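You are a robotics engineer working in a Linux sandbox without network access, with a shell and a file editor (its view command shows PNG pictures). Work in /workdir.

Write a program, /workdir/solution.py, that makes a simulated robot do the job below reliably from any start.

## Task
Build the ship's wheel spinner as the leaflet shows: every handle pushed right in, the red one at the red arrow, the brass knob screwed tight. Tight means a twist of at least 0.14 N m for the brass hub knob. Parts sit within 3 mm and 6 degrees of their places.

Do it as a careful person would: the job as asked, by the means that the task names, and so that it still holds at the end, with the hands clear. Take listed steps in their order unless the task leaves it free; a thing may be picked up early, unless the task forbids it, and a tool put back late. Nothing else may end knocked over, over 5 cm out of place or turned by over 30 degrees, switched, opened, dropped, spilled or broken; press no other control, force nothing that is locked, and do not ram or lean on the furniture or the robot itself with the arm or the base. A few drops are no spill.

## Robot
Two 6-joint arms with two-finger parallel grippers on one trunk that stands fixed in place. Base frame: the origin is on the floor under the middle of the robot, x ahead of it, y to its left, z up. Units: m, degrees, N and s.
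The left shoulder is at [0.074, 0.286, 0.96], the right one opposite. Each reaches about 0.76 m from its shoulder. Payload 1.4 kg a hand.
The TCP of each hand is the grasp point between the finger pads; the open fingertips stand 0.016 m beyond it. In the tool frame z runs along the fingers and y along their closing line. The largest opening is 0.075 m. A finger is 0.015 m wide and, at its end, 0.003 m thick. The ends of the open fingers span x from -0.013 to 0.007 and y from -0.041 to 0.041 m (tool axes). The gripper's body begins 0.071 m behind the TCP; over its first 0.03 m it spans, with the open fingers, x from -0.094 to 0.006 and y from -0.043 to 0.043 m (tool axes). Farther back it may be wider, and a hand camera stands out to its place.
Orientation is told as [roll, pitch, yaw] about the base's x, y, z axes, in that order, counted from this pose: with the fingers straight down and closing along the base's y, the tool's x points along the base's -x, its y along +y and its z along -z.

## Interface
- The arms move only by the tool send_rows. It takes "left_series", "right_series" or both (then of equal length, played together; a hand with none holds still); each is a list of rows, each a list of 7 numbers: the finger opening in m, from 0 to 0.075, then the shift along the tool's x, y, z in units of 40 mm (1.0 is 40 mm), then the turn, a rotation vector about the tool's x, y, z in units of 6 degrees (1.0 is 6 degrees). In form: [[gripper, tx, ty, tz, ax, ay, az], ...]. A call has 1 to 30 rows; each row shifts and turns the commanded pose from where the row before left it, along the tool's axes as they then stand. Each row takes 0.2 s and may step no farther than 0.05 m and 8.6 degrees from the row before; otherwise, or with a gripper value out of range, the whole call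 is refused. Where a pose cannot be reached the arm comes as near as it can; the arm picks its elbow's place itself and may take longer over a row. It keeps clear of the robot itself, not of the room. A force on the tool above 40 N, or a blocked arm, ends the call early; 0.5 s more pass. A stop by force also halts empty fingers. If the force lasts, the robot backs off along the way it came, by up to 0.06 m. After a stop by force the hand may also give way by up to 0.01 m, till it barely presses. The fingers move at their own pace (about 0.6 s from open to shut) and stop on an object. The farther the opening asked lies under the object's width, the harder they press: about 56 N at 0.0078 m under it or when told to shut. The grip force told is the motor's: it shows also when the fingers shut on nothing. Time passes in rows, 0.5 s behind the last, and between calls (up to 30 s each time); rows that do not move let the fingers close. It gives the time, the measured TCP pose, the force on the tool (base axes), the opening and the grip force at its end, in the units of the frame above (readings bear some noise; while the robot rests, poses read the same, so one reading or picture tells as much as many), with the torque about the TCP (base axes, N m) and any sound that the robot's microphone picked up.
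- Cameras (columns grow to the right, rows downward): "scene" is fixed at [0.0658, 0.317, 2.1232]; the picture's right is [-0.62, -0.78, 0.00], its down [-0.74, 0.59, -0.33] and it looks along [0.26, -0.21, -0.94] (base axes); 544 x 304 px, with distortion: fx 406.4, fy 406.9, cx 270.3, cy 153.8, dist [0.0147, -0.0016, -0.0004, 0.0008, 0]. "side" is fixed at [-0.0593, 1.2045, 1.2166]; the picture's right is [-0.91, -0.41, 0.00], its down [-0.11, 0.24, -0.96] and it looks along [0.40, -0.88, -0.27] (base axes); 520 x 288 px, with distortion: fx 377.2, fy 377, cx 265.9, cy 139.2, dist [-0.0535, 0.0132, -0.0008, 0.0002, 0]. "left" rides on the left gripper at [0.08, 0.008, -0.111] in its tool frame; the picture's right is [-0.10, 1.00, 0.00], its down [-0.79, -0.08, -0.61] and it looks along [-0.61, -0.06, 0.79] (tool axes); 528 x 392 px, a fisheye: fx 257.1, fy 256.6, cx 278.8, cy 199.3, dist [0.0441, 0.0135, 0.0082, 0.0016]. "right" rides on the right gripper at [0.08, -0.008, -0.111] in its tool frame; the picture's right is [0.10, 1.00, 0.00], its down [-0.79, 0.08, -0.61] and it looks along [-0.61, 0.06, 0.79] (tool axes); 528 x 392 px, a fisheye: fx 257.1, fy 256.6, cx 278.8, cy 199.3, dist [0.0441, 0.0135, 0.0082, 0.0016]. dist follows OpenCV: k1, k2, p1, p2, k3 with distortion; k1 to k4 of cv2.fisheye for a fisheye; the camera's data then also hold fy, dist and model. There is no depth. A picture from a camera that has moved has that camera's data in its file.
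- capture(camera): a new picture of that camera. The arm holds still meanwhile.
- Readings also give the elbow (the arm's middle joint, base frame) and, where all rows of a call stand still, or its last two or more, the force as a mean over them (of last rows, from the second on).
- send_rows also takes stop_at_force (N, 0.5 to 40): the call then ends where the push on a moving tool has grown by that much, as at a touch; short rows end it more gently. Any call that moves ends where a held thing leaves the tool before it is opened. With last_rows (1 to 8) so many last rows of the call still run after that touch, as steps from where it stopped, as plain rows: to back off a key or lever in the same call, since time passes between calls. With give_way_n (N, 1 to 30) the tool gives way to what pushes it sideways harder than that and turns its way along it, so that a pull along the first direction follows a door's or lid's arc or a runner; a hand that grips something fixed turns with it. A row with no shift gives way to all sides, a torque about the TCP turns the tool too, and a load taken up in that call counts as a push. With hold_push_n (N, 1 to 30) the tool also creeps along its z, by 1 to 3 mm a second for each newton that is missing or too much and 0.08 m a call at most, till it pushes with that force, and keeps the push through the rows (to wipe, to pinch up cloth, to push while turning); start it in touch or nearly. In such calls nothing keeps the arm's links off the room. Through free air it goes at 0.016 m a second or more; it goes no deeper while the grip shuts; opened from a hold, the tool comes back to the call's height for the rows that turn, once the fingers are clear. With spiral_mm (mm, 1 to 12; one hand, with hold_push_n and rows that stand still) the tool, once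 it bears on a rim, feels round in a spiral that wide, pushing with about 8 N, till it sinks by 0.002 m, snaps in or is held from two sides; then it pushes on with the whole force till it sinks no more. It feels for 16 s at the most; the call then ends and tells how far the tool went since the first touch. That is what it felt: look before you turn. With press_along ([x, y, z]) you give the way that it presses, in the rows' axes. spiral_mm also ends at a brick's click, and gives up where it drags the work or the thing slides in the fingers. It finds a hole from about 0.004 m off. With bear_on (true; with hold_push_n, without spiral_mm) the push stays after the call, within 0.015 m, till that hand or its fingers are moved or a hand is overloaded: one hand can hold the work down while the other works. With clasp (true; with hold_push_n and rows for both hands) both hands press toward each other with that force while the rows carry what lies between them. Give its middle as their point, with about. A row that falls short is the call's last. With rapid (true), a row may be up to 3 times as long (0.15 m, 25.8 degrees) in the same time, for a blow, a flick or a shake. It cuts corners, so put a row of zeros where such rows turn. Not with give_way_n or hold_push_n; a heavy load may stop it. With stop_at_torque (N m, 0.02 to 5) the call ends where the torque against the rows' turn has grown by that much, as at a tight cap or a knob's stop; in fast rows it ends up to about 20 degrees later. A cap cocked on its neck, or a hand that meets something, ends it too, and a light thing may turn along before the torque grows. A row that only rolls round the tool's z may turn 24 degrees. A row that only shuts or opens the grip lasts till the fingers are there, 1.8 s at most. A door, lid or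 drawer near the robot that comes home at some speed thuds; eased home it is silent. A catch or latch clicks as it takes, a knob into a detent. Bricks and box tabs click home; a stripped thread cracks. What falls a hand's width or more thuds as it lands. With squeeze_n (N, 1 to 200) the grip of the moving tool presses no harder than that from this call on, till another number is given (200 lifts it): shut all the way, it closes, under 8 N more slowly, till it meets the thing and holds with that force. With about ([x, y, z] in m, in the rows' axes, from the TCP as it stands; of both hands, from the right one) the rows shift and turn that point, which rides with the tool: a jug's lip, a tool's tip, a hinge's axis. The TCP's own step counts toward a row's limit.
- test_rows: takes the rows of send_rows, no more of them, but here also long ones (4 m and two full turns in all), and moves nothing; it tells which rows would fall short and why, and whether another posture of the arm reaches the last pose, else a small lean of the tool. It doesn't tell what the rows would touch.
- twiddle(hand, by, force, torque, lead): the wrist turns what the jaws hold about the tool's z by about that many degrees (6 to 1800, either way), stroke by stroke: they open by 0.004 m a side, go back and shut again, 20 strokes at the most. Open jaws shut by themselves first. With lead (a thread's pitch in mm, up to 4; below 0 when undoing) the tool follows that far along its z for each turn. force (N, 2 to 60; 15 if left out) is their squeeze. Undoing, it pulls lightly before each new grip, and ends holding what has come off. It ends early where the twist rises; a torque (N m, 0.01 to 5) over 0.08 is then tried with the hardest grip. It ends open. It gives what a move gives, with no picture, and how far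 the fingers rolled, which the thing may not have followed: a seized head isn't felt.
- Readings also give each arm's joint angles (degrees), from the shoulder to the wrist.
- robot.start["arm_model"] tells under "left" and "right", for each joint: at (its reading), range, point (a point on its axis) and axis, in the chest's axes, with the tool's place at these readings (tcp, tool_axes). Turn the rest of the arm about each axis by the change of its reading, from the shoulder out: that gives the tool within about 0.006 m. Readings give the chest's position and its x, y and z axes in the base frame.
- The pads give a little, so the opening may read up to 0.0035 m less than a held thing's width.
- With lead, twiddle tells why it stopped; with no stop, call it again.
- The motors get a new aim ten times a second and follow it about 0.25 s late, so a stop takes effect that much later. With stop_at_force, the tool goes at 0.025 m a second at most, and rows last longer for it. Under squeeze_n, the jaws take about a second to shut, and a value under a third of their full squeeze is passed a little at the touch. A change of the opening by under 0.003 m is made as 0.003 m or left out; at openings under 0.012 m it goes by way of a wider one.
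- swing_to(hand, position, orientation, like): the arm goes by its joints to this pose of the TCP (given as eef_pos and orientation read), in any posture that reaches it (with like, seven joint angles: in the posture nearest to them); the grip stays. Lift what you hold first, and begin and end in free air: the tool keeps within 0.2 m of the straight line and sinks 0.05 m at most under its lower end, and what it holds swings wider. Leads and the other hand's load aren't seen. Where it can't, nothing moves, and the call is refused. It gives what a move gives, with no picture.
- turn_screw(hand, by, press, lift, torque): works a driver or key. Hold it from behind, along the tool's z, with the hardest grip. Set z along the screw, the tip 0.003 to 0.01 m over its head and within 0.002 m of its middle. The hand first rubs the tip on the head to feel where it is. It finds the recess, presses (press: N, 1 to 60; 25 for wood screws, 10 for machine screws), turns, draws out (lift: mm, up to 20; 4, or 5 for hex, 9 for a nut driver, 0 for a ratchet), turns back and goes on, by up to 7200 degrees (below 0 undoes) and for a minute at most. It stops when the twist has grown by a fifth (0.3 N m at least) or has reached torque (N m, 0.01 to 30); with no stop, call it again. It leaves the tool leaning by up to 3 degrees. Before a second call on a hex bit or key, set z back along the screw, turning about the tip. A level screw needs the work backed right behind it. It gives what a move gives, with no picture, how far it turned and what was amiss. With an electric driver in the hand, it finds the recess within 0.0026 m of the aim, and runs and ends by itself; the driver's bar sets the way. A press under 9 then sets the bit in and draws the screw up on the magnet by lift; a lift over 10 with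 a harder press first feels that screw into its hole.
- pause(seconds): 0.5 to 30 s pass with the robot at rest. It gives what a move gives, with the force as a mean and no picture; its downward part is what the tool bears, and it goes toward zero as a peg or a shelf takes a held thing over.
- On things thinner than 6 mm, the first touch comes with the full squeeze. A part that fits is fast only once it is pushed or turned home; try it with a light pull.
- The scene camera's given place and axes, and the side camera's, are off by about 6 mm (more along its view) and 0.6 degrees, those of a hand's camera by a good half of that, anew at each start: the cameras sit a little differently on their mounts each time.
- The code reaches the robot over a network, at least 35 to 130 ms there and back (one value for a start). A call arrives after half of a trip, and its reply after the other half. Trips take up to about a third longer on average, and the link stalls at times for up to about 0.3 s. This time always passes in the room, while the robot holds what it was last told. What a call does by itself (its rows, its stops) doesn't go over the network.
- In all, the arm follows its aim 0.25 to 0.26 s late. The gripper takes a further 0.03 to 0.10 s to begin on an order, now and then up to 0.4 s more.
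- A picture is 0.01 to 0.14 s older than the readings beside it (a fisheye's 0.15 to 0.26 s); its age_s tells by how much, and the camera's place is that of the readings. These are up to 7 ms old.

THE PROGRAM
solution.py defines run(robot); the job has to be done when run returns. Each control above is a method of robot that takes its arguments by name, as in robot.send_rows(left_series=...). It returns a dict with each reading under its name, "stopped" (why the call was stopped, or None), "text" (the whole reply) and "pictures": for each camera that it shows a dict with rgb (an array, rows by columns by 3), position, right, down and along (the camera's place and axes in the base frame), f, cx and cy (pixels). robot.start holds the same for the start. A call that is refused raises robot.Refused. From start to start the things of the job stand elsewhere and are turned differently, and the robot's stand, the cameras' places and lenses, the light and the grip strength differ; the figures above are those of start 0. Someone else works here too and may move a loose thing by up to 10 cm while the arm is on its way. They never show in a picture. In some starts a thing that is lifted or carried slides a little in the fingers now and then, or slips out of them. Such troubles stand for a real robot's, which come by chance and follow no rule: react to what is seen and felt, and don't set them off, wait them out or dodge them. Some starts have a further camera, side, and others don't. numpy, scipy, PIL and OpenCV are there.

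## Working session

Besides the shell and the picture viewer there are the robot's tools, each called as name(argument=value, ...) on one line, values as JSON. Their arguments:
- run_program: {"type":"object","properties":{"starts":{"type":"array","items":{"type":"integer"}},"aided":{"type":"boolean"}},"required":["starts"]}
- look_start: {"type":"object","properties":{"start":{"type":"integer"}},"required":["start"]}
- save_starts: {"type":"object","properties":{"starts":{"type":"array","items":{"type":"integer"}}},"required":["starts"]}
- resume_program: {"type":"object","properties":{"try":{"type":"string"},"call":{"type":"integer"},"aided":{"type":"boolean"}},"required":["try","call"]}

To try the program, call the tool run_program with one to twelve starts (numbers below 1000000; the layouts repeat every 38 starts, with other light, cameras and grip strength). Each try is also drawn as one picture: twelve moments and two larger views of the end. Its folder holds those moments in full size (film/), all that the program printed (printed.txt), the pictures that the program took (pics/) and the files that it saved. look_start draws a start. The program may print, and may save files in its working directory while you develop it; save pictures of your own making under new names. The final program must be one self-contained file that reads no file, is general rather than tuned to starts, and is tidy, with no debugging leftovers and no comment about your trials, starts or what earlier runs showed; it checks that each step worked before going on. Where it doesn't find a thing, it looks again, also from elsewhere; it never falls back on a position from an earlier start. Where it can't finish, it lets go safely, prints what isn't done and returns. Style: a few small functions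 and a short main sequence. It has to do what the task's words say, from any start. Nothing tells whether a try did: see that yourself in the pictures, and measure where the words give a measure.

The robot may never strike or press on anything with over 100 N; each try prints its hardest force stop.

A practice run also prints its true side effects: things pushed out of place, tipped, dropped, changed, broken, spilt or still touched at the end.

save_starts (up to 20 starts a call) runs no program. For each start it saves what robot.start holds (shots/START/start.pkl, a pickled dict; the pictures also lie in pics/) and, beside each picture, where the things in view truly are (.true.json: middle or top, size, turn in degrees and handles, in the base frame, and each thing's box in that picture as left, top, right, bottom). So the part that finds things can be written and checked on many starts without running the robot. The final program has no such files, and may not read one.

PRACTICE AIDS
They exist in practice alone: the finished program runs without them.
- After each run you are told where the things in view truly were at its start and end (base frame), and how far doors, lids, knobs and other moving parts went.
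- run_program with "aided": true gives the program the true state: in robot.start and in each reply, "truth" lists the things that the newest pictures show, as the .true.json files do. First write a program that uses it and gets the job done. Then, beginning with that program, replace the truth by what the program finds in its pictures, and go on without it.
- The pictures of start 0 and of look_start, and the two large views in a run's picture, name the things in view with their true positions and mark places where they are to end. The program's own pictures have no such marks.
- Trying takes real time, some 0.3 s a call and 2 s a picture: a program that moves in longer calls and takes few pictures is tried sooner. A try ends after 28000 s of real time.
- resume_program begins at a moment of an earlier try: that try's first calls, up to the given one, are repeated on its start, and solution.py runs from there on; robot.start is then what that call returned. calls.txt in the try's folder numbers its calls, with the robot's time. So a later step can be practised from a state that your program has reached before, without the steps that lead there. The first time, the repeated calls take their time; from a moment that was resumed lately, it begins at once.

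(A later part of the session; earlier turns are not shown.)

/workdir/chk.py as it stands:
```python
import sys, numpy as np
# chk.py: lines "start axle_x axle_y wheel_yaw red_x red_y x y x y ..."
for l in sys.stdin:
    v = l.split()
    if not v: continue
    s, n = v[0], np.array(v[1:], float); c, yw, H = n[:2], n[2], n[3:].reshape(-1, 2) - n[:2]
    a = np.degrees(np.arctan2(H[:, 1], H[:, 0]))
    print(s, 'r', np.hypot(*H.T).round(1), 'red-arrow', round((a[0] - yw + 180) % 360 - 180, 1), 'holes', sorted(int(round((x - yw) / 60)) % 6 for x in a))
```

run_program(starts=[235,236,237,238,239,240,241,242,243,244,245,246])

```text
start 235: the program ran to its end; ended at 1013 s after 644 calls; force stops 0; side effects: none; picture: runs/048_start235/film.png
truly, at the start (base frame, m): numbered spinner base middle [0.491, 0.169, 0.797], turned -87.0 degrees; ship wheel middle [0.443, 0.462, 0.78], turned 170.0 degrees; wheel handle middle [0.437, -0.123, 0.788], turned 172.0 degrees; wheel handle middle [0.436, -0.248, 0.788], turned 172.0 degrees; wheel handle middle [0.495, -0.123, 0.788], turned 172.0 degrees; red wheel handle middle [0.494, -0.248, 0.788], turned 172.0 degrees; wheel handle middle [0.553, -0.123, 0.788], turned 172.0 degrees; wheel handle middle [0.552, -0.248, 0.788], turned 172.0 degrees; brass hub knob middle [0.605, -0.157, 0.781], turned -90.0 degrees; side plate middle [0.48, -0.59, 0.77], turned -90.0 degrees; handle board middle [0.517, -0.187, 0.773], turned -90.0 degrees
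truly, at the end (base frame, m): numbered spinner base middle [0.495, 0.185, 0.797], turned -99.0 degrees; ship wheel middle [0.495, 0.185, 0.811], turned -70.0 degrees; wheel handle middle [0.56, 0.263, 0.81], turned -51.0 degrees; wheel handle middle [0.396, 0.202, 0.81], turned 69.0 degrees; wheel handle middle [0.595, 0.167, 0.81], turned 90.0 degrees; red wheel handle middle [0.529, 0.09, 0.81], turned 31.0 degrees; wheel handle middle [0.462, 0.28, 0.81], turned -150.0 degrees; wheel handle middle [0.43, 0.107, 0.81], turned 129.0 degrees; brass hub knob middle [0.495, 0.185, 0.836], turned 0.0 degrees; handle board middle [0.517, -0.187, 0.773], turned -90.0 degrees; wheel board middle [0.496, 0.485, 0.771], turned -88.0 degrees; side plate middle [0.48, -0.59, 0.77], turned -90.0 degrees; striped menu card middle [0.727, -0.304, 0.799], turned -121.0 degrees

start 236: the program ran to its end; ended at 1088 s after 709 calls; force stops 0; side effects: none; picture: runs/048_start236/film.png
truly, at the start (base frame, m): numbered spinner base middle [0.415, 0.215, 0.797], turned 93.0 degrees; ship wheel middle [0.453, 0.556, 0.78], turned 61.0 degrees; wheel handle middle [0.357, -0.031, 0.788], turned 173.0 degrees; wheel handle middle [0.359, -0.156, 0.788], turned 173.0 degrees; wheel handle middle [0.415, -0.03, 0.788], turned 173.0 degrees; red wheel handle middle [0.417, -0.155, 0.788], turned 173.0 degrees; wheel handle middle [0.473, -0.029, 0.788], turned 173.0 degrees; wheel handle middle [0.475, -0.154, 0.788], turned 173.0 degrees; brass hub knob middle [0.525, -0.061, 0.781], turned -89.0 degrees; side plate middle [0.43, -0.49, 0.77], turned -90.0 degrees; handle board middle [0.438, -0.093, 0.773], turned -89.0 degrees
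truly, at the end (base frame, m): numbered spinner base middle [0.419, 0.23, 0.797], turned 78.0 degrees; ship wheel middle [0.419, 0.23, 0.811], turned -65.0 degrees; wheel handle middle [0.477, 0.314, 0.81], turned -49.0 degrees; wheel handle middle [0.318, 0.239, 0.81], turned -84.0 degrees; wheel handle middle [0.52, 0.222, 0.81], turned -107.0 degrees; red wheel handle middle [0.462, 0.139, 0.81], turned -168.0 degrees; wheel handle middle [0.376, 0.322, 0.81], turned 13.0 degrees; wheel handle middle [0.361, 0.148, 0.81], turned 8.0 degrees; brass hub knob middle [0.419, 0.23, 0.836], turned 0.0 degrees; side plate middle [0.43, -0.49, 0.77], turned -90.0 degrees; handle board middle [0.435, -0.093, 0.773], turned -89.0 degrees; wheel board middle [0.453, 0.556, 0.771], turned -89.0 degrees; wrapped lifebuoy biscuit middle [0.694, -0.337, 0.831], turned -119.0 degrees; striped menu card middle [0.677, -0.204, 0.799], turned -121.0 degrees; wrapped lifebuoy biscuit middle [0.695, -0.336, 0.813], turned -122.0 degrees; wrapped sailboat biscuit middle [0.695, -0.337, 0.795], turned -123.0 degrees
Trying again, because a handle is not right in.
Trying again, because a handle is not right in.

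start 237: the program ran to its end; ended at 895 s after 563 calls; force stops 0; side effects: none; picture: runs/048_start237/film.png
truly, at the start (base frame, m): numbered spinner base middle [0.456, 0.154, 0.797], turned 9.0 degrees; ship wheel middle [0.392, 0.525, 0.78], turned -95.0 degrees; wheel handle middle [0.376, -0.084, 0.788], turned 176.0 degrees; wheel handle middle [0.384, -0.208, 0.788], turned 176.0 degrees; wheel handle middle [0.434, -0.08, 0.788], turned 176.0 degrees; red wheel handle middle [0.442, -0.205, 0.788], turned 176.0 degrees; wheel handle middle [0.492, -0.076, 0.788], turned 176.0 degrees; wheel handle middle [0.5, -0.201, 0.788], turned 176.0 degrees; brass hub knob middle [0.546, -0.106, 0.781], turned -86.0 degrees; handle board middle [0.46, -0.142, 0.773], turned -86.0 degrees; wheel board middle [0.447, 0.45, 0.771], turned -90.0 degrees; spinner leaflet middle [0.72, 0.13, 0.893], turned -90.0 degrees
truly, at the end (base frame, m): numbered spinner base middle [0.462, 0.166, 0.797], turned 1.0 degrees; ship wheel middle [0.462, 0.166, 0.811], turned -70.0 degrees; wheel handle middle [0.527, 0.244, 0.81], turned -53.0 degrees; wheel handle middle [0.363, 0.183, 0.81], turned 69.0 degrees; wheel handle middle [0.562, 0.149, 0.81], turned -111.0 degrees; red wheel handle middle [0.498, 0.071, 0.81], turned -171.0 degrees; wheel handle middle [0.428, 0.261, 0.81], turned 6.0 degrees; wheel handle middle [0.398, 0.089, 0.81], turned 128.0 degrees; brass hub knob middle [0.462, 0.166, 0.836], turned 11.0 degrees; wheel board middle [0.447, 0.45, 0.771], turned -90.0 degrees; handle board middle [0.46, -0.142, 0.773], turned -86.0 degrees; side plate middle [0.43, -0.59, 0.77], turned -90.0 degrees; striped menu card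 middle [0.677, -0.304, 0.799], turned -121.0 degrees; wrapped lifebuoy biscuit middle [0.694, -0.437, 0.831], turned -119.0 degrees; spinner leaflet middle [0.72, 0.13, 0.893], turned -90.0 degrees

start 238: the program ran to its end; ended at 944 s after 601 calls; force stops 0; side effects: none; picture: runs/048_start238/film.png
truly, at the start (base frame, m): numbered spinner base middle [0.538, 0.197, 0.797], turned -92.0 degrees; ship wheel middle [0.494, 0.567, 0.78], turned 3.0 degrees; wheel handle middle [0.422, -0.048, 0.788], turned 170.0 degrees; wheel handle middle [0.417, -0.173, 0.788], turned 170.0 degrees; wheel handle middle [0.479, -0.05, 0.788], turned 170.0 degrees; red wheel handle middle [0.475, -0.175, 0.788], turned 170.0 degrees; wheel handle middle [0.537, -0.052, 0.788], turned 170.0 degrees; wheel handle middle [0.533, -0.177, 0.788], turned 170.0 degrees; brass hub knob middle [0.588, -0.087, 0.781], turned -92.0 degrees; handle board middle [0.499, -0.114, 0.773], turned -92.0 degrees
truly, at the end (base frame, m): numbered spinner base middle [0.543, 0.212, 0.797], turned -108.0 degrees; ship wheel middle [0.543, 0.211, 0.811], turned -72.0 degrees; wheel handle middle [0.611, 0.286, 0.81], turned -53.0 degrees; wheel handle middle [0.444, 0.232, 0.81], turned 68.0 degrees; wheel handle middle [0.642, 0.19, 0.81], turned -114.0 degrees; red wheel handle middle [0.573, 0.115, 0.81], turned -175.0 degrees; wheel handle middle [0.511, 0.307, 0.81], turned 8.0 degrees; wheel handle middle [0.475, 0.136, 0.81], turned 127.0 degrees; brass hub knob middle [0.543, 0.212, 0.836], turned -10.0 degrees; handle board middle [0.499, -0.114, 0.773], turned -92.0 degrees; wheel board middle [0.499, 0.512, 0.771], turned -93.0 degrees;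 side plate middle [0.48, -0.54, 0.77], turned -90.0 degrees; striped menu card middle [0.727, -0.254, 0.799], turned -121.0 degrees

start 239: the program ran to its end; ended at 1046 s after 659 calls; force stops 0; side effects: none; picture: runs/048_start239/film.png
truly, at the start (base frame, m): numbered spinner base middle [0.468, 0.177, 0.797], turned -92.0 degrees; ship wheel middle [0.408, 0.424, 0.78], turned 89.0 degrees; wheel handle middle [0.384, -0.046, 0.788], turned 171.0 degrees; wheel handle middle [0.381, -0.171, 0.788], turned 171.0 degrees; wheel handle middle [0.442, -0.047, 0.788], turned 171.0 degrees; red wheel handle middle [0.439, -0.172, 0.788], turned 171.0 degrees; wheel handle middle [0.5, -0.049, 0.788], turned 171.0 degrees; wheel handle middle [0.497, -0.174, 0.788], turned 171.0 degrees; brass hub knob middle [0.573, -0.065, 0.781], turned -58.0 degrees; handle board middle [0.463, -0.111, 0.773], turned -91.0 degrees; spinner leaflet middle [0.72, 0.18, 0.893], turned -90.0 degrees; striped menu card middle [0.677, -0.254, 0.799], turned -121.0 degrees
truly, at the end (base frame, m): numbered spinner base middle [0.477, 0.186, 0.797], turned -104.0 degrees; ship wheel middle [0.477, 0.186, 0.811], turned -72.0 degrees; wheel handle middle [0.544, 0.262, 0.81], turned -53.0 degrees; wheel handle middle [0.378, 0.207, 0.81], turned 68.0 degrees; wheel handle middle [0.576, 0.166, 0.81], turned 91.0 degrees; red wheel handle middle [0.509, 0.09, 0.81], turned -173.0 degrees; wheel handle middle [0.445, 0.282, 0.81], turned 7.0 degrees; wheel handle middle [0.409, 0.111, 0.81], turned 84.0 degrees; brass hub knob middle [0.477, 0.186, 0.836], turned 31.0 degrees; handle board middle [0.463, -0.111, 0.773], turned -91.0 degrees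; side plate middle [0.43, -0.54, 0.77], turned -90.0 degrees; wheel board middle [0.454, 0.522, 0.771], turned -91.0 degrees; striped menu card middle [0.677, -0.254, 0.799], turned -121.0 degrees; wrapped lifebuoy biscuit middle [0.694, -0.387, 0.831], turned -119.0 degrees; wrapped lifebuoy biscuit middle [0.695, -0.386, 0.813], turned -122.0 degrees; wrapped sailboat biscuit middle [0.695, -0.387, 0.795], turned -123.0 degrees

start 240: the program ran to its end; ended at 997 s after 628 calls; force stops 0; side effects: none; picture: runs/048_start240/film.png
truly, at the start (base frame, m): numbered spinner base middle [0.42, 0.055, 0.797], turned 109.0 degrees; ship wheel middle [0.393, 0.468, 0.78], turned -153.0 degrees; wheel handle middle [0.373, -0.202, 0.788], turned 174.0 degrees; wheel handle middle [0.376, -0.327, 0.788], turned 174.0 degrees; wheel handle middle [0.431, -0.2, 0.788], turned 174.0 degrees; red wheel handle middle [0.434, -0.325, 0.788], turned 174.0 degrees; wheel handle middle [0.488, -0.198, 0.788], turned 174.0 degrees; wheel handle middle [0.492, -0.323, 0.788], turned 174.0 degrees; brass hub knob middle [0.541, -0.23, 0.781], turned -88.0 degrees; handle board middle [0.454, -0.263, 0.773], turned -88.0 degrees; striped menu card middle [0.677, -0.354, 0.799], turned -121.0 degrees
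truly, at the end (base frame, m): numbered spinner base middle [0.426, 0.069, 0.797], turned 102.0 degrees; ship wheel middle [0.426, 0.069, 0.811], turned -73.0 degrees; wheel handle middle [0.495, 0.143, 0.81], turned -54.0 degrees; wheel handle middle [0.328, 0.092, 0.81], turned -93.0 degrees; wheel handle middle [0.525, 0.046, 0.81], turned -117.0 degrees; red wheel handle middle [0.456, -0.028, 0.81], turned -177.0 degrees; wheel handle middle [0.396, 0.165, 0.81], turned 7.0 degrees; wheel handle middle [0.358, -0.005, 0.81], turned 125.0 degrees; brass hub knob middle [0.426, 0.069, 0.836], turned 4.0 degrees; handle board middle [0.454, -0.262, 0.773], turned -88.0 degrees; wheel board middle [0.447, 0.46, 0.771], turned -89.0 degrees; striped menu card middle [0.677, -0.354, 0.799], turned -121.0 degrees; side plate middle [0.43, -0.64, 0.77], turned -90.0 degrees; striped menu card middle [0.694, 0.456, 0.802], turned -55.0 degrees; wrapped lifebuoy biscuit middle [0.694, -0.487, 0.831], turned -119.0 degrees; wrapped lifebuoy biscuit middle [0.695, -0.486, 0.813], turned -122.0 degrees

start 241: the program ran to its end; ended at 1052 s after 690 calls; force stops 0; side effects: none; picture: runs/048_start241/film.png
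truly, at the start (base frame, m): numbered spinner base middle [0.514, 0.115, 0.797], turned -80.0 degrees; ship wheel middle [0.441, 0.46, 0.78], turned -115.0 degrees; wheel handle middle [0.414, -0.155, 0.788], turned 177.0 degrees; wheel handle middle [0.424, -0.279, 0.788], turned 177.0 degrees; wheel handle middle [0.472, -0.15, 0.788], turned 177.0 degrees; red wheel handle middle [0.482, -0.275, 0.788], turned 177.0 degrees; wheel handle middle [0.529, -0.146, 0.788], turned 177.0 degrees; wheel handle middle [0.539, -0.27, 0.788], turned 177.0 degrees; brass hub knob middle [0.584, -0.175, 0.781], turned -85.0 degrees; handle board middle [0.499, -0.211, 0.773], turned -85.0 degrees
truly, at the end (base frame, m): numbered spinner base middle [0.518, 0.125, 0.797], turned -82.0 degrees; ship wheel middle [0.518, 0.125, 0.811], turned -79.0 degrees; wheel handle middle [0.596, 0.191, 0.81], turned 142.0 degrees; wheel handle middle [0.423, 0.159, 0.81], turned 58.0 degrees; wheel handle middle [0.613, 0.091, 0.81], turned -122.0 degrees; red wheel handle middle [0.537, 0.026, 0.81], turned 178.0 degrees; wheel handle middle [0.499, 0.225, 0.81], turned 0.0 degrees; wheel handle middle [0.442, 0.059, 0.81], turned 119.0 degrees; brass hub knob middle [0.518, 0.125, 0.836], turned 14.0 degrees; handle board middle [0.498, -0.212, 0.773], turned -86.0 degrees; wheel board middle [0.492, 0.452, 0.771], turned -89.0 degrees; side plate middle [0.48, -0.59, 0.77], turned -90.0 degrees; striped menu card middle [0.727, -0.304, 0.799], turned -121.0 degrees

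start 242: the program ran to its end; ended at 1005 s after 690 calls; force stops 0; side effects: none; picture: runs/048_start242/film.png
truly, at the start (base frame, m): numbered spinner base middle [0.488, 0.138, 0.797], turned 153.0 degrees; ship wheel middle [0.47, 0.423, 0.78], turned 70.0 degrees; wheel handle middle [0.438, -0.121, 0.788], turned 172.0 degrees; wheel handle middle [0.438, -0.246, 0.788], turned 172.0 degrees; wheel handle middle [0.496, -0.122, 0.788], turned 172.0 degrees; red wheel handle middle [0.496, -0.247, 0.788], turned 172.0 degrees; wheel handle middle [0.554, -0.122, 0.788], turned 172.0 degrees; wheel handle middle [0.554, -0.247, 0.788], turned 172.0 degrees; brass hub knob middle [0.606, -0.155, 0.781], turned -90.0 degrees; handle board middle [0.518, -0.185, 0.773], turned -90.0 degrees
truly, at the end (base frame, m): numbered spinner base middle [0.495, 0.151, 0.797], turned 146.0 degrees; ship wheel middle [0.495, 0.151, 0.811], turned -76.0 degrees; wheel handle middle [0.569, 0.222, 0.81], turned 145.0 degrees; wheel handle middle [0.398, 0.18, 0.81], turned -96.0 degrees; wheel handle middle [0.593, 0.124, 0.81], turned -117.0 degrees; red wheel handle middle [0.52, 0.053, 0.81], turned -178.0 degrees; wheel handle middle [0.471, 0.25, 0.81], turned -156.0 degrees; wheel handle middle [0.423, 0.081, 0.81], turned 104.0 degrees; brass hub knob middle [0.495, 0.151, 0.836], turned 1.0 degrees; handle board middle [0.518, -0.185, 0.773], turned -90.0 degrees; wheel board middle [0.512, 0.464, 0.771], turned -90.0 degrees; side plate middle [0.48, -0.59, 0.77], turned -90.0 degrees; striped menu card middle [0.727, -0.304, 0.799], turned -121.0 degrees

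start 243: the program ran to its end; ended at 1046 s after 641 calls; force stops 0; side effects: none; picture: runs/048_start243/film.png
truly, at the start (base frame, m): numbered spinner base middle [0.513, 0.004, 0.797], turned -81.0 degrees; ship wheel middle [0.433, 0.298, 0.78], turned 25.0 degrees; wheel handle middle [0.418, -0.245, 0.788], turned 172.0 degrees; wheel handle middle [0.417, -0.37, 0.788], turned 172.0 degrees; wheel handle middle [0.476, -0.245, 0.788], turned 172.0 degrees; red wheel handle middle [0.475, -0.37, 0.788], turned 172.0 degrees; wheel handle middle [0.534, -0.245, 0.788], turned 172.0 degrees; wheel handle middle [0.533, -0.37, 0.788], turned 172.0 degrees; brass hub knob middle [0.586, -0.279, 0.781], turned -90.0 degrees; handle board middle [0.498, -0.308, 0.773], turned -90.0 degrees
truly, at the end (base frame, m): numbered spinner base middle [0.513, 0.005, 0.797], turned -82.0 degrees; ship wheel middle [0.513, 0.005, 0.811], turned -85.0 degrees; wheel handle middle [0.596, 0.062, 0.81], turned -69.0 degrees; wheel handle middle [0.422, 0.048, 0.81], turned 53.0 degrees; wheel handle middle [0.604, -0.039, 0.81], turned -129.0 degrees; red wheel handle middle [0.521, -0.096, 0.81], turned 173.0 degrees; wheel handle middle [0.504, 0.106, 0.81], turned -163.0 degrees; wheel handle middle [0.43, -0.053, 0.81], turned 113.0 degrees; brass hub knob middle [0.513, 0.005, 0.836], turned -3.0 degrees; handle board middle [0.496, -0.308, 0.773], turned -90.0 degrees; wheel board middle [0.5, 0.362, 0.771], turned -92.0 degrees; striped menu card middle [0.727, -0.404, 0.799], turned -121.0 degrees

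start 244: the program ran to its end; ended at 914 s after 593 calls; force stops 0; side effects: none; picture: runs/048_start244/film.png
truly, at the start (base frame, m): numbered spinner base middle [0.446, 0.123, 0.797], turned -173.0 degrees; ship wheel middle [0.419, 0.48, 0.78], turned -22.0 degrees; wheel handle middle [0.378, -0.106, 0.788], turned 173.0 degrees; wheel handle middle [0.38, -0.231, 0.788], turned 173.0 degrees; wheel handle middle [0.436, -0.105, 0.788], turned 173.0 degrees; red wheel handle middle [0.438, -0.23, 0.788], turned 173.0 degrees; wheel handle middle [0.494, -0.105, 0.788], turned 173.0 degrees; wheel handle middle [0.496, -0.229, 0.788], turned 173.0 degrees; brass hub knob middle [0.54, -0.119, 0.781], turned 76.0 degrees; side plate middle [0.43, -0.59, 0.77], turned -90.0 degrees; handle board middle [0.459, -0.168, 0.773], turned -89.0 degrees
truly, at the end (base frame, m): numbered spinner base middle [0.454, 0.132, 0.797], turned -178.0 degrees; ship wheel middle [0.454, 0.132, 0.811], turned -73.0 degrees; wheel handle middle [0.522, 0.207, 0.81], turned -53.0 degrees; wheel handle middle [0.355, 0.153, 0.81], turned 67.0 degrees; wheel handle middle [0.553, 0.109, 0.81], turned 88.0 degrees; red wheel handle middle [0.485, 0.035, 0.81], turned -174.0 degrees; wheel handle middle [0.424, 0.228, 0.81], turned 5.0 degrees; wheel handle middle [0.386, 0.057, 0.81], turned 125.0 degrees; brass hub knob middle [0.454, 0.132, 0.836], turned 170.0 degrees; wheel board middle [0.443, 0.448, 0.771], turned -93.0 degrees; handle board middle [0.458, -0.168, 0.773], turned -89.0 degrees; side plate middle [0.43, -0.59, 0.77], turned -90.0 degrees; striped menu card middle [0.677, -0.304, 0.799], turned -121.0 degrees; wrapped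 lifebuoy biscuit middle [0.694, -0.437, 0.831], turned -119.0 degrees; wrapped lifebuoy biscuit middle [0.695, -0.436, 0.813], turned -122.0 degrees; wrapped sailboat biscuit middle [0.695, -0.437, 0.795], turned -123.0 degrees

start 245: the program ran to its end; ended at 986 s after 631 calls; force stops 0; side effects: none; picture: runs/048_start245/film.png
truly, at the start (base frame, m): numbered spinner base middle [0.421, 0.109, 0.797], turned -101.0 degrees; ship wheel middle [0.368, 0.418, 0.78], turned 19.0 degrees; wheel handle middle [0.327, -0.16, 0.788], turned 172.0 degrees; wheel handle middle [0.326, -0.285, 0.788], turned 171.0 degrees; wheel handle middle [0.385, -0.161, 0.788], turned 172.0 degrees; red wheel handle middle [0.384, -0.286, 0.788], turned 171.0 degrees; wheel handle middle [0.443, -0.161, 0.788], turned 172.0 degrees; wheel handle middle [0.442, -0.286, 0.788], turned 171.0 degrees; brass hub knob middle [0.519, -0.187, 0.781], turned 149.0 degrees; handle board middle [0.407, -0.224, 0.773], turned -91.0 degrees; striped menu card middle [0.627, -0.354, 0.799], turned -121.0 degrees; spinner leaflet middle [0.67, 0.08, 0.893], turned -90.0 degrees
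truly, at the end (base frame, m): numbered spinner base middle [0.427, 0.128, 0.797], turned -108.0 degrees; ship wheel middle [0.427, 0.127, 0.811], turned -66.0 degrees; wheel handle middle [0.487, 0.21, 0.81], turned -47.0 degrees; wheel handle middle [0.327, 0.138, 0.81], turned 74.0 degrees; wheel handle middle [0.529, 0.117, 0.81], turned 99.0 degrees; red wheel handle middle [0.469, 0.035, 0.81], turned 38.0 degrees; wheel handle middle [0.386, 0.22, 0.81], turned 14.0 degrees; wheel handle middle [0.368, 0.046, 0.81], turned 131.0 degrees; brass hub knob middle [0.427, 0.128, 0.836], turned -107.0 degrees; handle board middle [0.406, -0.224, 0.773], turned -91.0 degrees; wheel board middle [0.396, 0.443, 0.771], turned -90.0 degrees; striped menu card middle [0.627, -0.354, 0.799], turned -121.0 degrees; striped menu card middle [0.644, 0.456, 0.802], turned -55.0 degrees; wrapped lifebuoy biscuit middle [0.644, -0.487, 0.831], turned -119.0 degrees; side plate middle [0.38, -0.64, 0.77], turned -90.0 degrees; wrapped lifebuoy biscuit middle [0.645, -0.486, 0.813], turned -122.0 degrees

start 246: the program ran to its end; ended at 998 s after 684 calls; force stops 0; side effects: none; picture: runs/048_start246/film.png
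truly, at the start (base frame, m): numbered spinner base middle [0.492, 0.181, 0.797], turned -88.0 degrees; ship wheel middle [0.39, 0.545, 0.78], turned 113.0 degrees; wheel handle middle [0.381, -0.077, 0.788], turned 167.0 degrees; wheel handle middle [0.371, -0.202, 0.788], turned 167.0 degrees; wheel handle middle [0.439, -0.082, 0.788], turned 167.0 degrees; red wheel handle middle [0.429, -0.207, 0.788], turned 167.0 degrees; wheel handle middle [0.497, -0.087, 0.788], turned 167.0 degrees; wheel handle middle [0.487, -0.211, 0.788], turned 167.0 degrees; brass hub knob middle [0.571, -0.111, 0.781], turned -152.0 degrees; handle board middle [0.456, -0.147, 0.773], turned -95.0 degrees; spinner leaflet middle [0.72, 0.18, 0.893], turned -90.0 degrees; striped menu card middle [0.677, -0.254, 0.799], turned -121.0 degrees; wheel board middle [0.449, 0.474, 0.771], turned -94.0 degrees
truly, at the end (base frame, m): numbered spinner base middle [0.501, 0.194, 0.797], turned -94.0 degrees; ship wheel middle [0.501, 0.194, 0.811], turned -69.0 degrees; wheel handle middle [0.564, 0.273, 0.81], turned -49.0 degrees; wheel handle middle [0.401, 0.209, 0.81], turned 66.0 degrees; wheel handle middle [0.601, 0.178, 0.81], turned 93.0 degrees; red wheel handle middle [0.539, 0.1, 0.81], turned -169.0 degrees; wheel handle middle [0.465, 0.289, 0.81], turned -148.0 degrees; wheel handle middle [0.438, 0.115, 0.81], turned 106.0 degrees; brass hub knob middle [0.501, 0.194, 0.836], turned -55.0 degrees; handle board middle [0.456, -0.147, 0.773], turned -95.0 degrees; wheel board middle [0.449, 0.474, 0.771], turned -94.0 degrees; side plate middle [0.43, -0.54, 0.77], turned -90.0 degrees; striped menu card middle [0.677, -0.254, 0.799], turned -121.0 degrees; wrapped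 lifebuoy biscuit middle [0.694, -0.387, 0.831], turned -119.0 degrees; wrapped lifebuoy biscuit middle [0.695, -0.386, 0.813], turned -122.0 degrees; wrapped sailboat biscuit middle [0.695, -0.387, 0.795], turned -123.0 degrees
```

```bash
cd /workdir && cmp solution.py solution_048.py && echo same && wc -l solution.py && python3 chk.py <<'EOF'
235 495 185 -70 529 90 560 263 396 202 595 167 462 280 430 107
236 419 230 -65 462 139 477 314 318 239 520 222 376 322 361 148
237 462 166 -70 498 71 527 244 363 183 562 149 428 261 398 89
238 543 211 -72 573 115 611 286 444 232 642 190 511 307 475 136
239 477 186 -72 509 90 544 262 378 207 576 166 445 282 409 111
240 426 69 -73 456 -28 495 143 328 92 525 46 396 165 358 -5
241 518 125 -79 537 26 596 191 423 159 613 91 499 225 442 59
242 495 151 -76 520 53 569 222 398 180 593 124 471 250 423 81
243 513 5 -85 521 -96 596 62 422 48 604 -39 504 106 430 -53
244 454 132 -73 485 35 522 207 355 153 553 109 424 228 386 57
245 427 127 -66 469 35 487 210 327 138 529 117 386 220 368 46
246 501 194 -69 539 100 564 273 401 209 601 178 465 289 438 115
EOF
ls runs | tail -5; ls runs/048
```

```text
same
1510 solution.py
235 r [100.9 101.5 100.4 101.6 100.6 101.5] red-arrow -0.3 holes [0, 1, 2, 3, 4, 5]
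236 r [100.6 102.1 101.4 101.3 101.6 100.4] red-arrow 0.3 holes [0, 1, 2, 3, 4, 5]
237 r [101.6 101.5 100.4 101.4 100.9 100.1] red-arrow 0.8 holes [0, 1, 2, 3, 4, 5]
238 r [100.6 101.2 101.2 101.2 101.2 101.2] red-arrow -0.6 holes [0, 1, 2, 3, 4, 5]
239 r [101.2 101.3 101.2 101.  101.2 101.2] red-arrow 0.4 holes [0, 1, 2, 3, 4, 5]
240 r [101.5 101.2 100.7 101.6 100.6 100.5] red-arrow 0.2 holes [0, 1, 2, 3, 4, 5]
241 r [100.8 102.2 100.9 100.9 101.8 100.7] red-arrow -0.1 holes [0, 1, 2, 3, 4, 5]
242 r [101.1 102.6 101.2 101.7 101.9 100.4] red-arrow 0.3 holes [0, 1, 2, 3, 4, 5]
243 r [101.3 100.7 100.6 101.1 101.4 101.3] red-arrow -0.5 holes [0, 1, 2, 3, 4, 5]
244 r [101.8 101.2 101.2 101.6 100.6 101.2] red-arrow 0.7 holes [0, 1, 2, 3, 4, 5]
245 r [101.1 102.4 100.6 102.5 101.6 100.2] red-arrow 0.5 holes [0, 1, 2, 3, 4, 5]
246 r [101.4 101.  101.1 101.3 101.6 101. ] red-arrow 1.0 holes [0, 1, 2, 3, 4, 5]
048_start242
048_start243
048_start244
048_start245
048_start246ls: cannot access 'runs/048': No such file or directory
```

```bash
cd /workdir && cat chk.py && grep -n -i -E "start [0-9]|trial|earlier run|debug|open\(|pickle|truth|imwrite|\.save\(" solution.py | head -20; sed -n 1,60p solution.py
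```

```text
import sys, numpy as np
# chk.py: lines "start axle_x axle_y wheel_yaw red_x red_y x y x y ..."
for l in sys.stdin:
    v = l.split()
    if not v: continue
    s, n = v[0], np.array(v[1:], float); c, yw, H = n[:2], n[2], n[3:].reshape(-1, 2) - n[:2]
    a = np.degrees(np.arctan2(H[:, 1], H[:, 0]))
    print(s, 'r', np.hypot(*H.T).round(1), 'red-arrow', round((a[0] - yw + 180) % 360 - 180, 1), 'holes', sorted(int(round((x - yw) / 60)) % 6 for x in a))
"""Builds the ship's wheel spinner: the wheel onto its axle, the knob, then the six handles, the red one first.

Each part is found by fitting a model of its edges to the hand cameras' pictures, and the hands are steered by those fits.
"""
from collections import namedtuple
from contextlib import suppress
from copy import copy
from itertools import product

import cv2
import numpy as np
from numpy.linalg import inv
from scipy.ndimage import gaussian_filter1d, map_coordinates
from scipy.spatial.transform import Rotation

X, Y, Z = np.eye(3)
OPEN = 0.075


# ---------------------------------------------------------------- geometry

def pose(position=(0, 0, 0), rotation=np.eye(3)):
    T = np.eye(4)
    T[:3, :3], T[:3, 3] = rotation, position
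    return T


def shift(x=0.0, y=0.0, z=0.0):
    return pose((x, y, z))


def turn(axis, degrees):
    return pose(rotation=Rotation.from_rotvec(np.radians(degrees) * np.asarray(axis, float)).as_matrix())


def above(T, height):
    return shift(z=height) @ T


def about(centre, degrees, axis=Z):
    """A turn about an axis through a pose."""
    return shift(*centre[:3, 3]) @ turn(axis, degrees) @ shift(*-centre[:3, 3])


def apply(T, points):
    return np.asarray(points, float) @ T[:3, :3].T + T[:3, 3]


def apart(A, B):
    return np.hypot(*(A[:2, 3] - B[:2, 3]))


def rotvec(T):
    return Rotation.from_matrix(T[:3, :3]).as_rotvec()


def nudge(step):
    return pose(step[:3], Rotation.from_rotvec(step[3:6]).as_matrix())
```

```bash
cd /workdir && ls runs/048_start235 runs/048_start235/film | head -40; cat sheet.py; for s in 235 236 237 238 239 240 241 242 243 244 245 246; do echo "== $s"; cat runs/048_start$s/printed.txt | head -5; done
```

```text
runs/048_start235:
calls.txt
film
film.png
pics
printed.txt
solution.py

runs/048_start235/film:
00_0s.png
01_38s.png
02_76s.png
03_117s.png
04_168s.png
05_248s.png
06_311s.png
07_431s.png
08_604s.png
09_745s.png
10_876s.png
11_1013s.png
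import sys,glob,json,cv2,numpy as np
# sheet.py run cam first last step cols [crop]
d=glob.glob('runs/'+sys.argv[1])[0]; cam=sys.argv[2]
fs=sorted(glob.glob(d+f'/pics/*_{cam}.png'),key=lambda f:int(f.split('/')[-1].split('_')[0]))
num=lambda f:int(f.split('/')[-1].split('_')[0])
fs=[f for f in fs if int(sys.argv[3])<=num(f)<=int(sys.argv[4])][::int(sys.argv[5])]
cols=int(sys.argv[6]); crop=list(map(int,sys.argv[7].split(','))) if len(sys.argv)>7 else [0,0,528,392]
w=1500//cols; ims=[]
for f in fs:
    i=cv2.imread(f)[crop[1]:crop[3],crop[0]:crop[2]]; i=cv2.resize(i,(w,int(w*i.shape[0]/i.shape[1])),interpolation=cv2.INTER_AREA if w<i.shape[1] else cv2.INTER_CUBIC)
    cv2.putText(i,str(num(f)),(3,14),0,0.5,(0,255,0),1); ims.append(i)
while len(ims)%cols: ims.append(ims[0]*0)
cv2.imwrite('v/a.png',np.vstack([np.hstack(ims[k:k+cols]) for k in range(0,len(ims),cols)])); print(len(fs))
== 235
== 236
Trying again, because a handle is not right in.
Trying again, because a handle is not right in.
== 237
== 238
== 239
== 240
== 241
== 242
== 243
== 244
== 245
== 246
```

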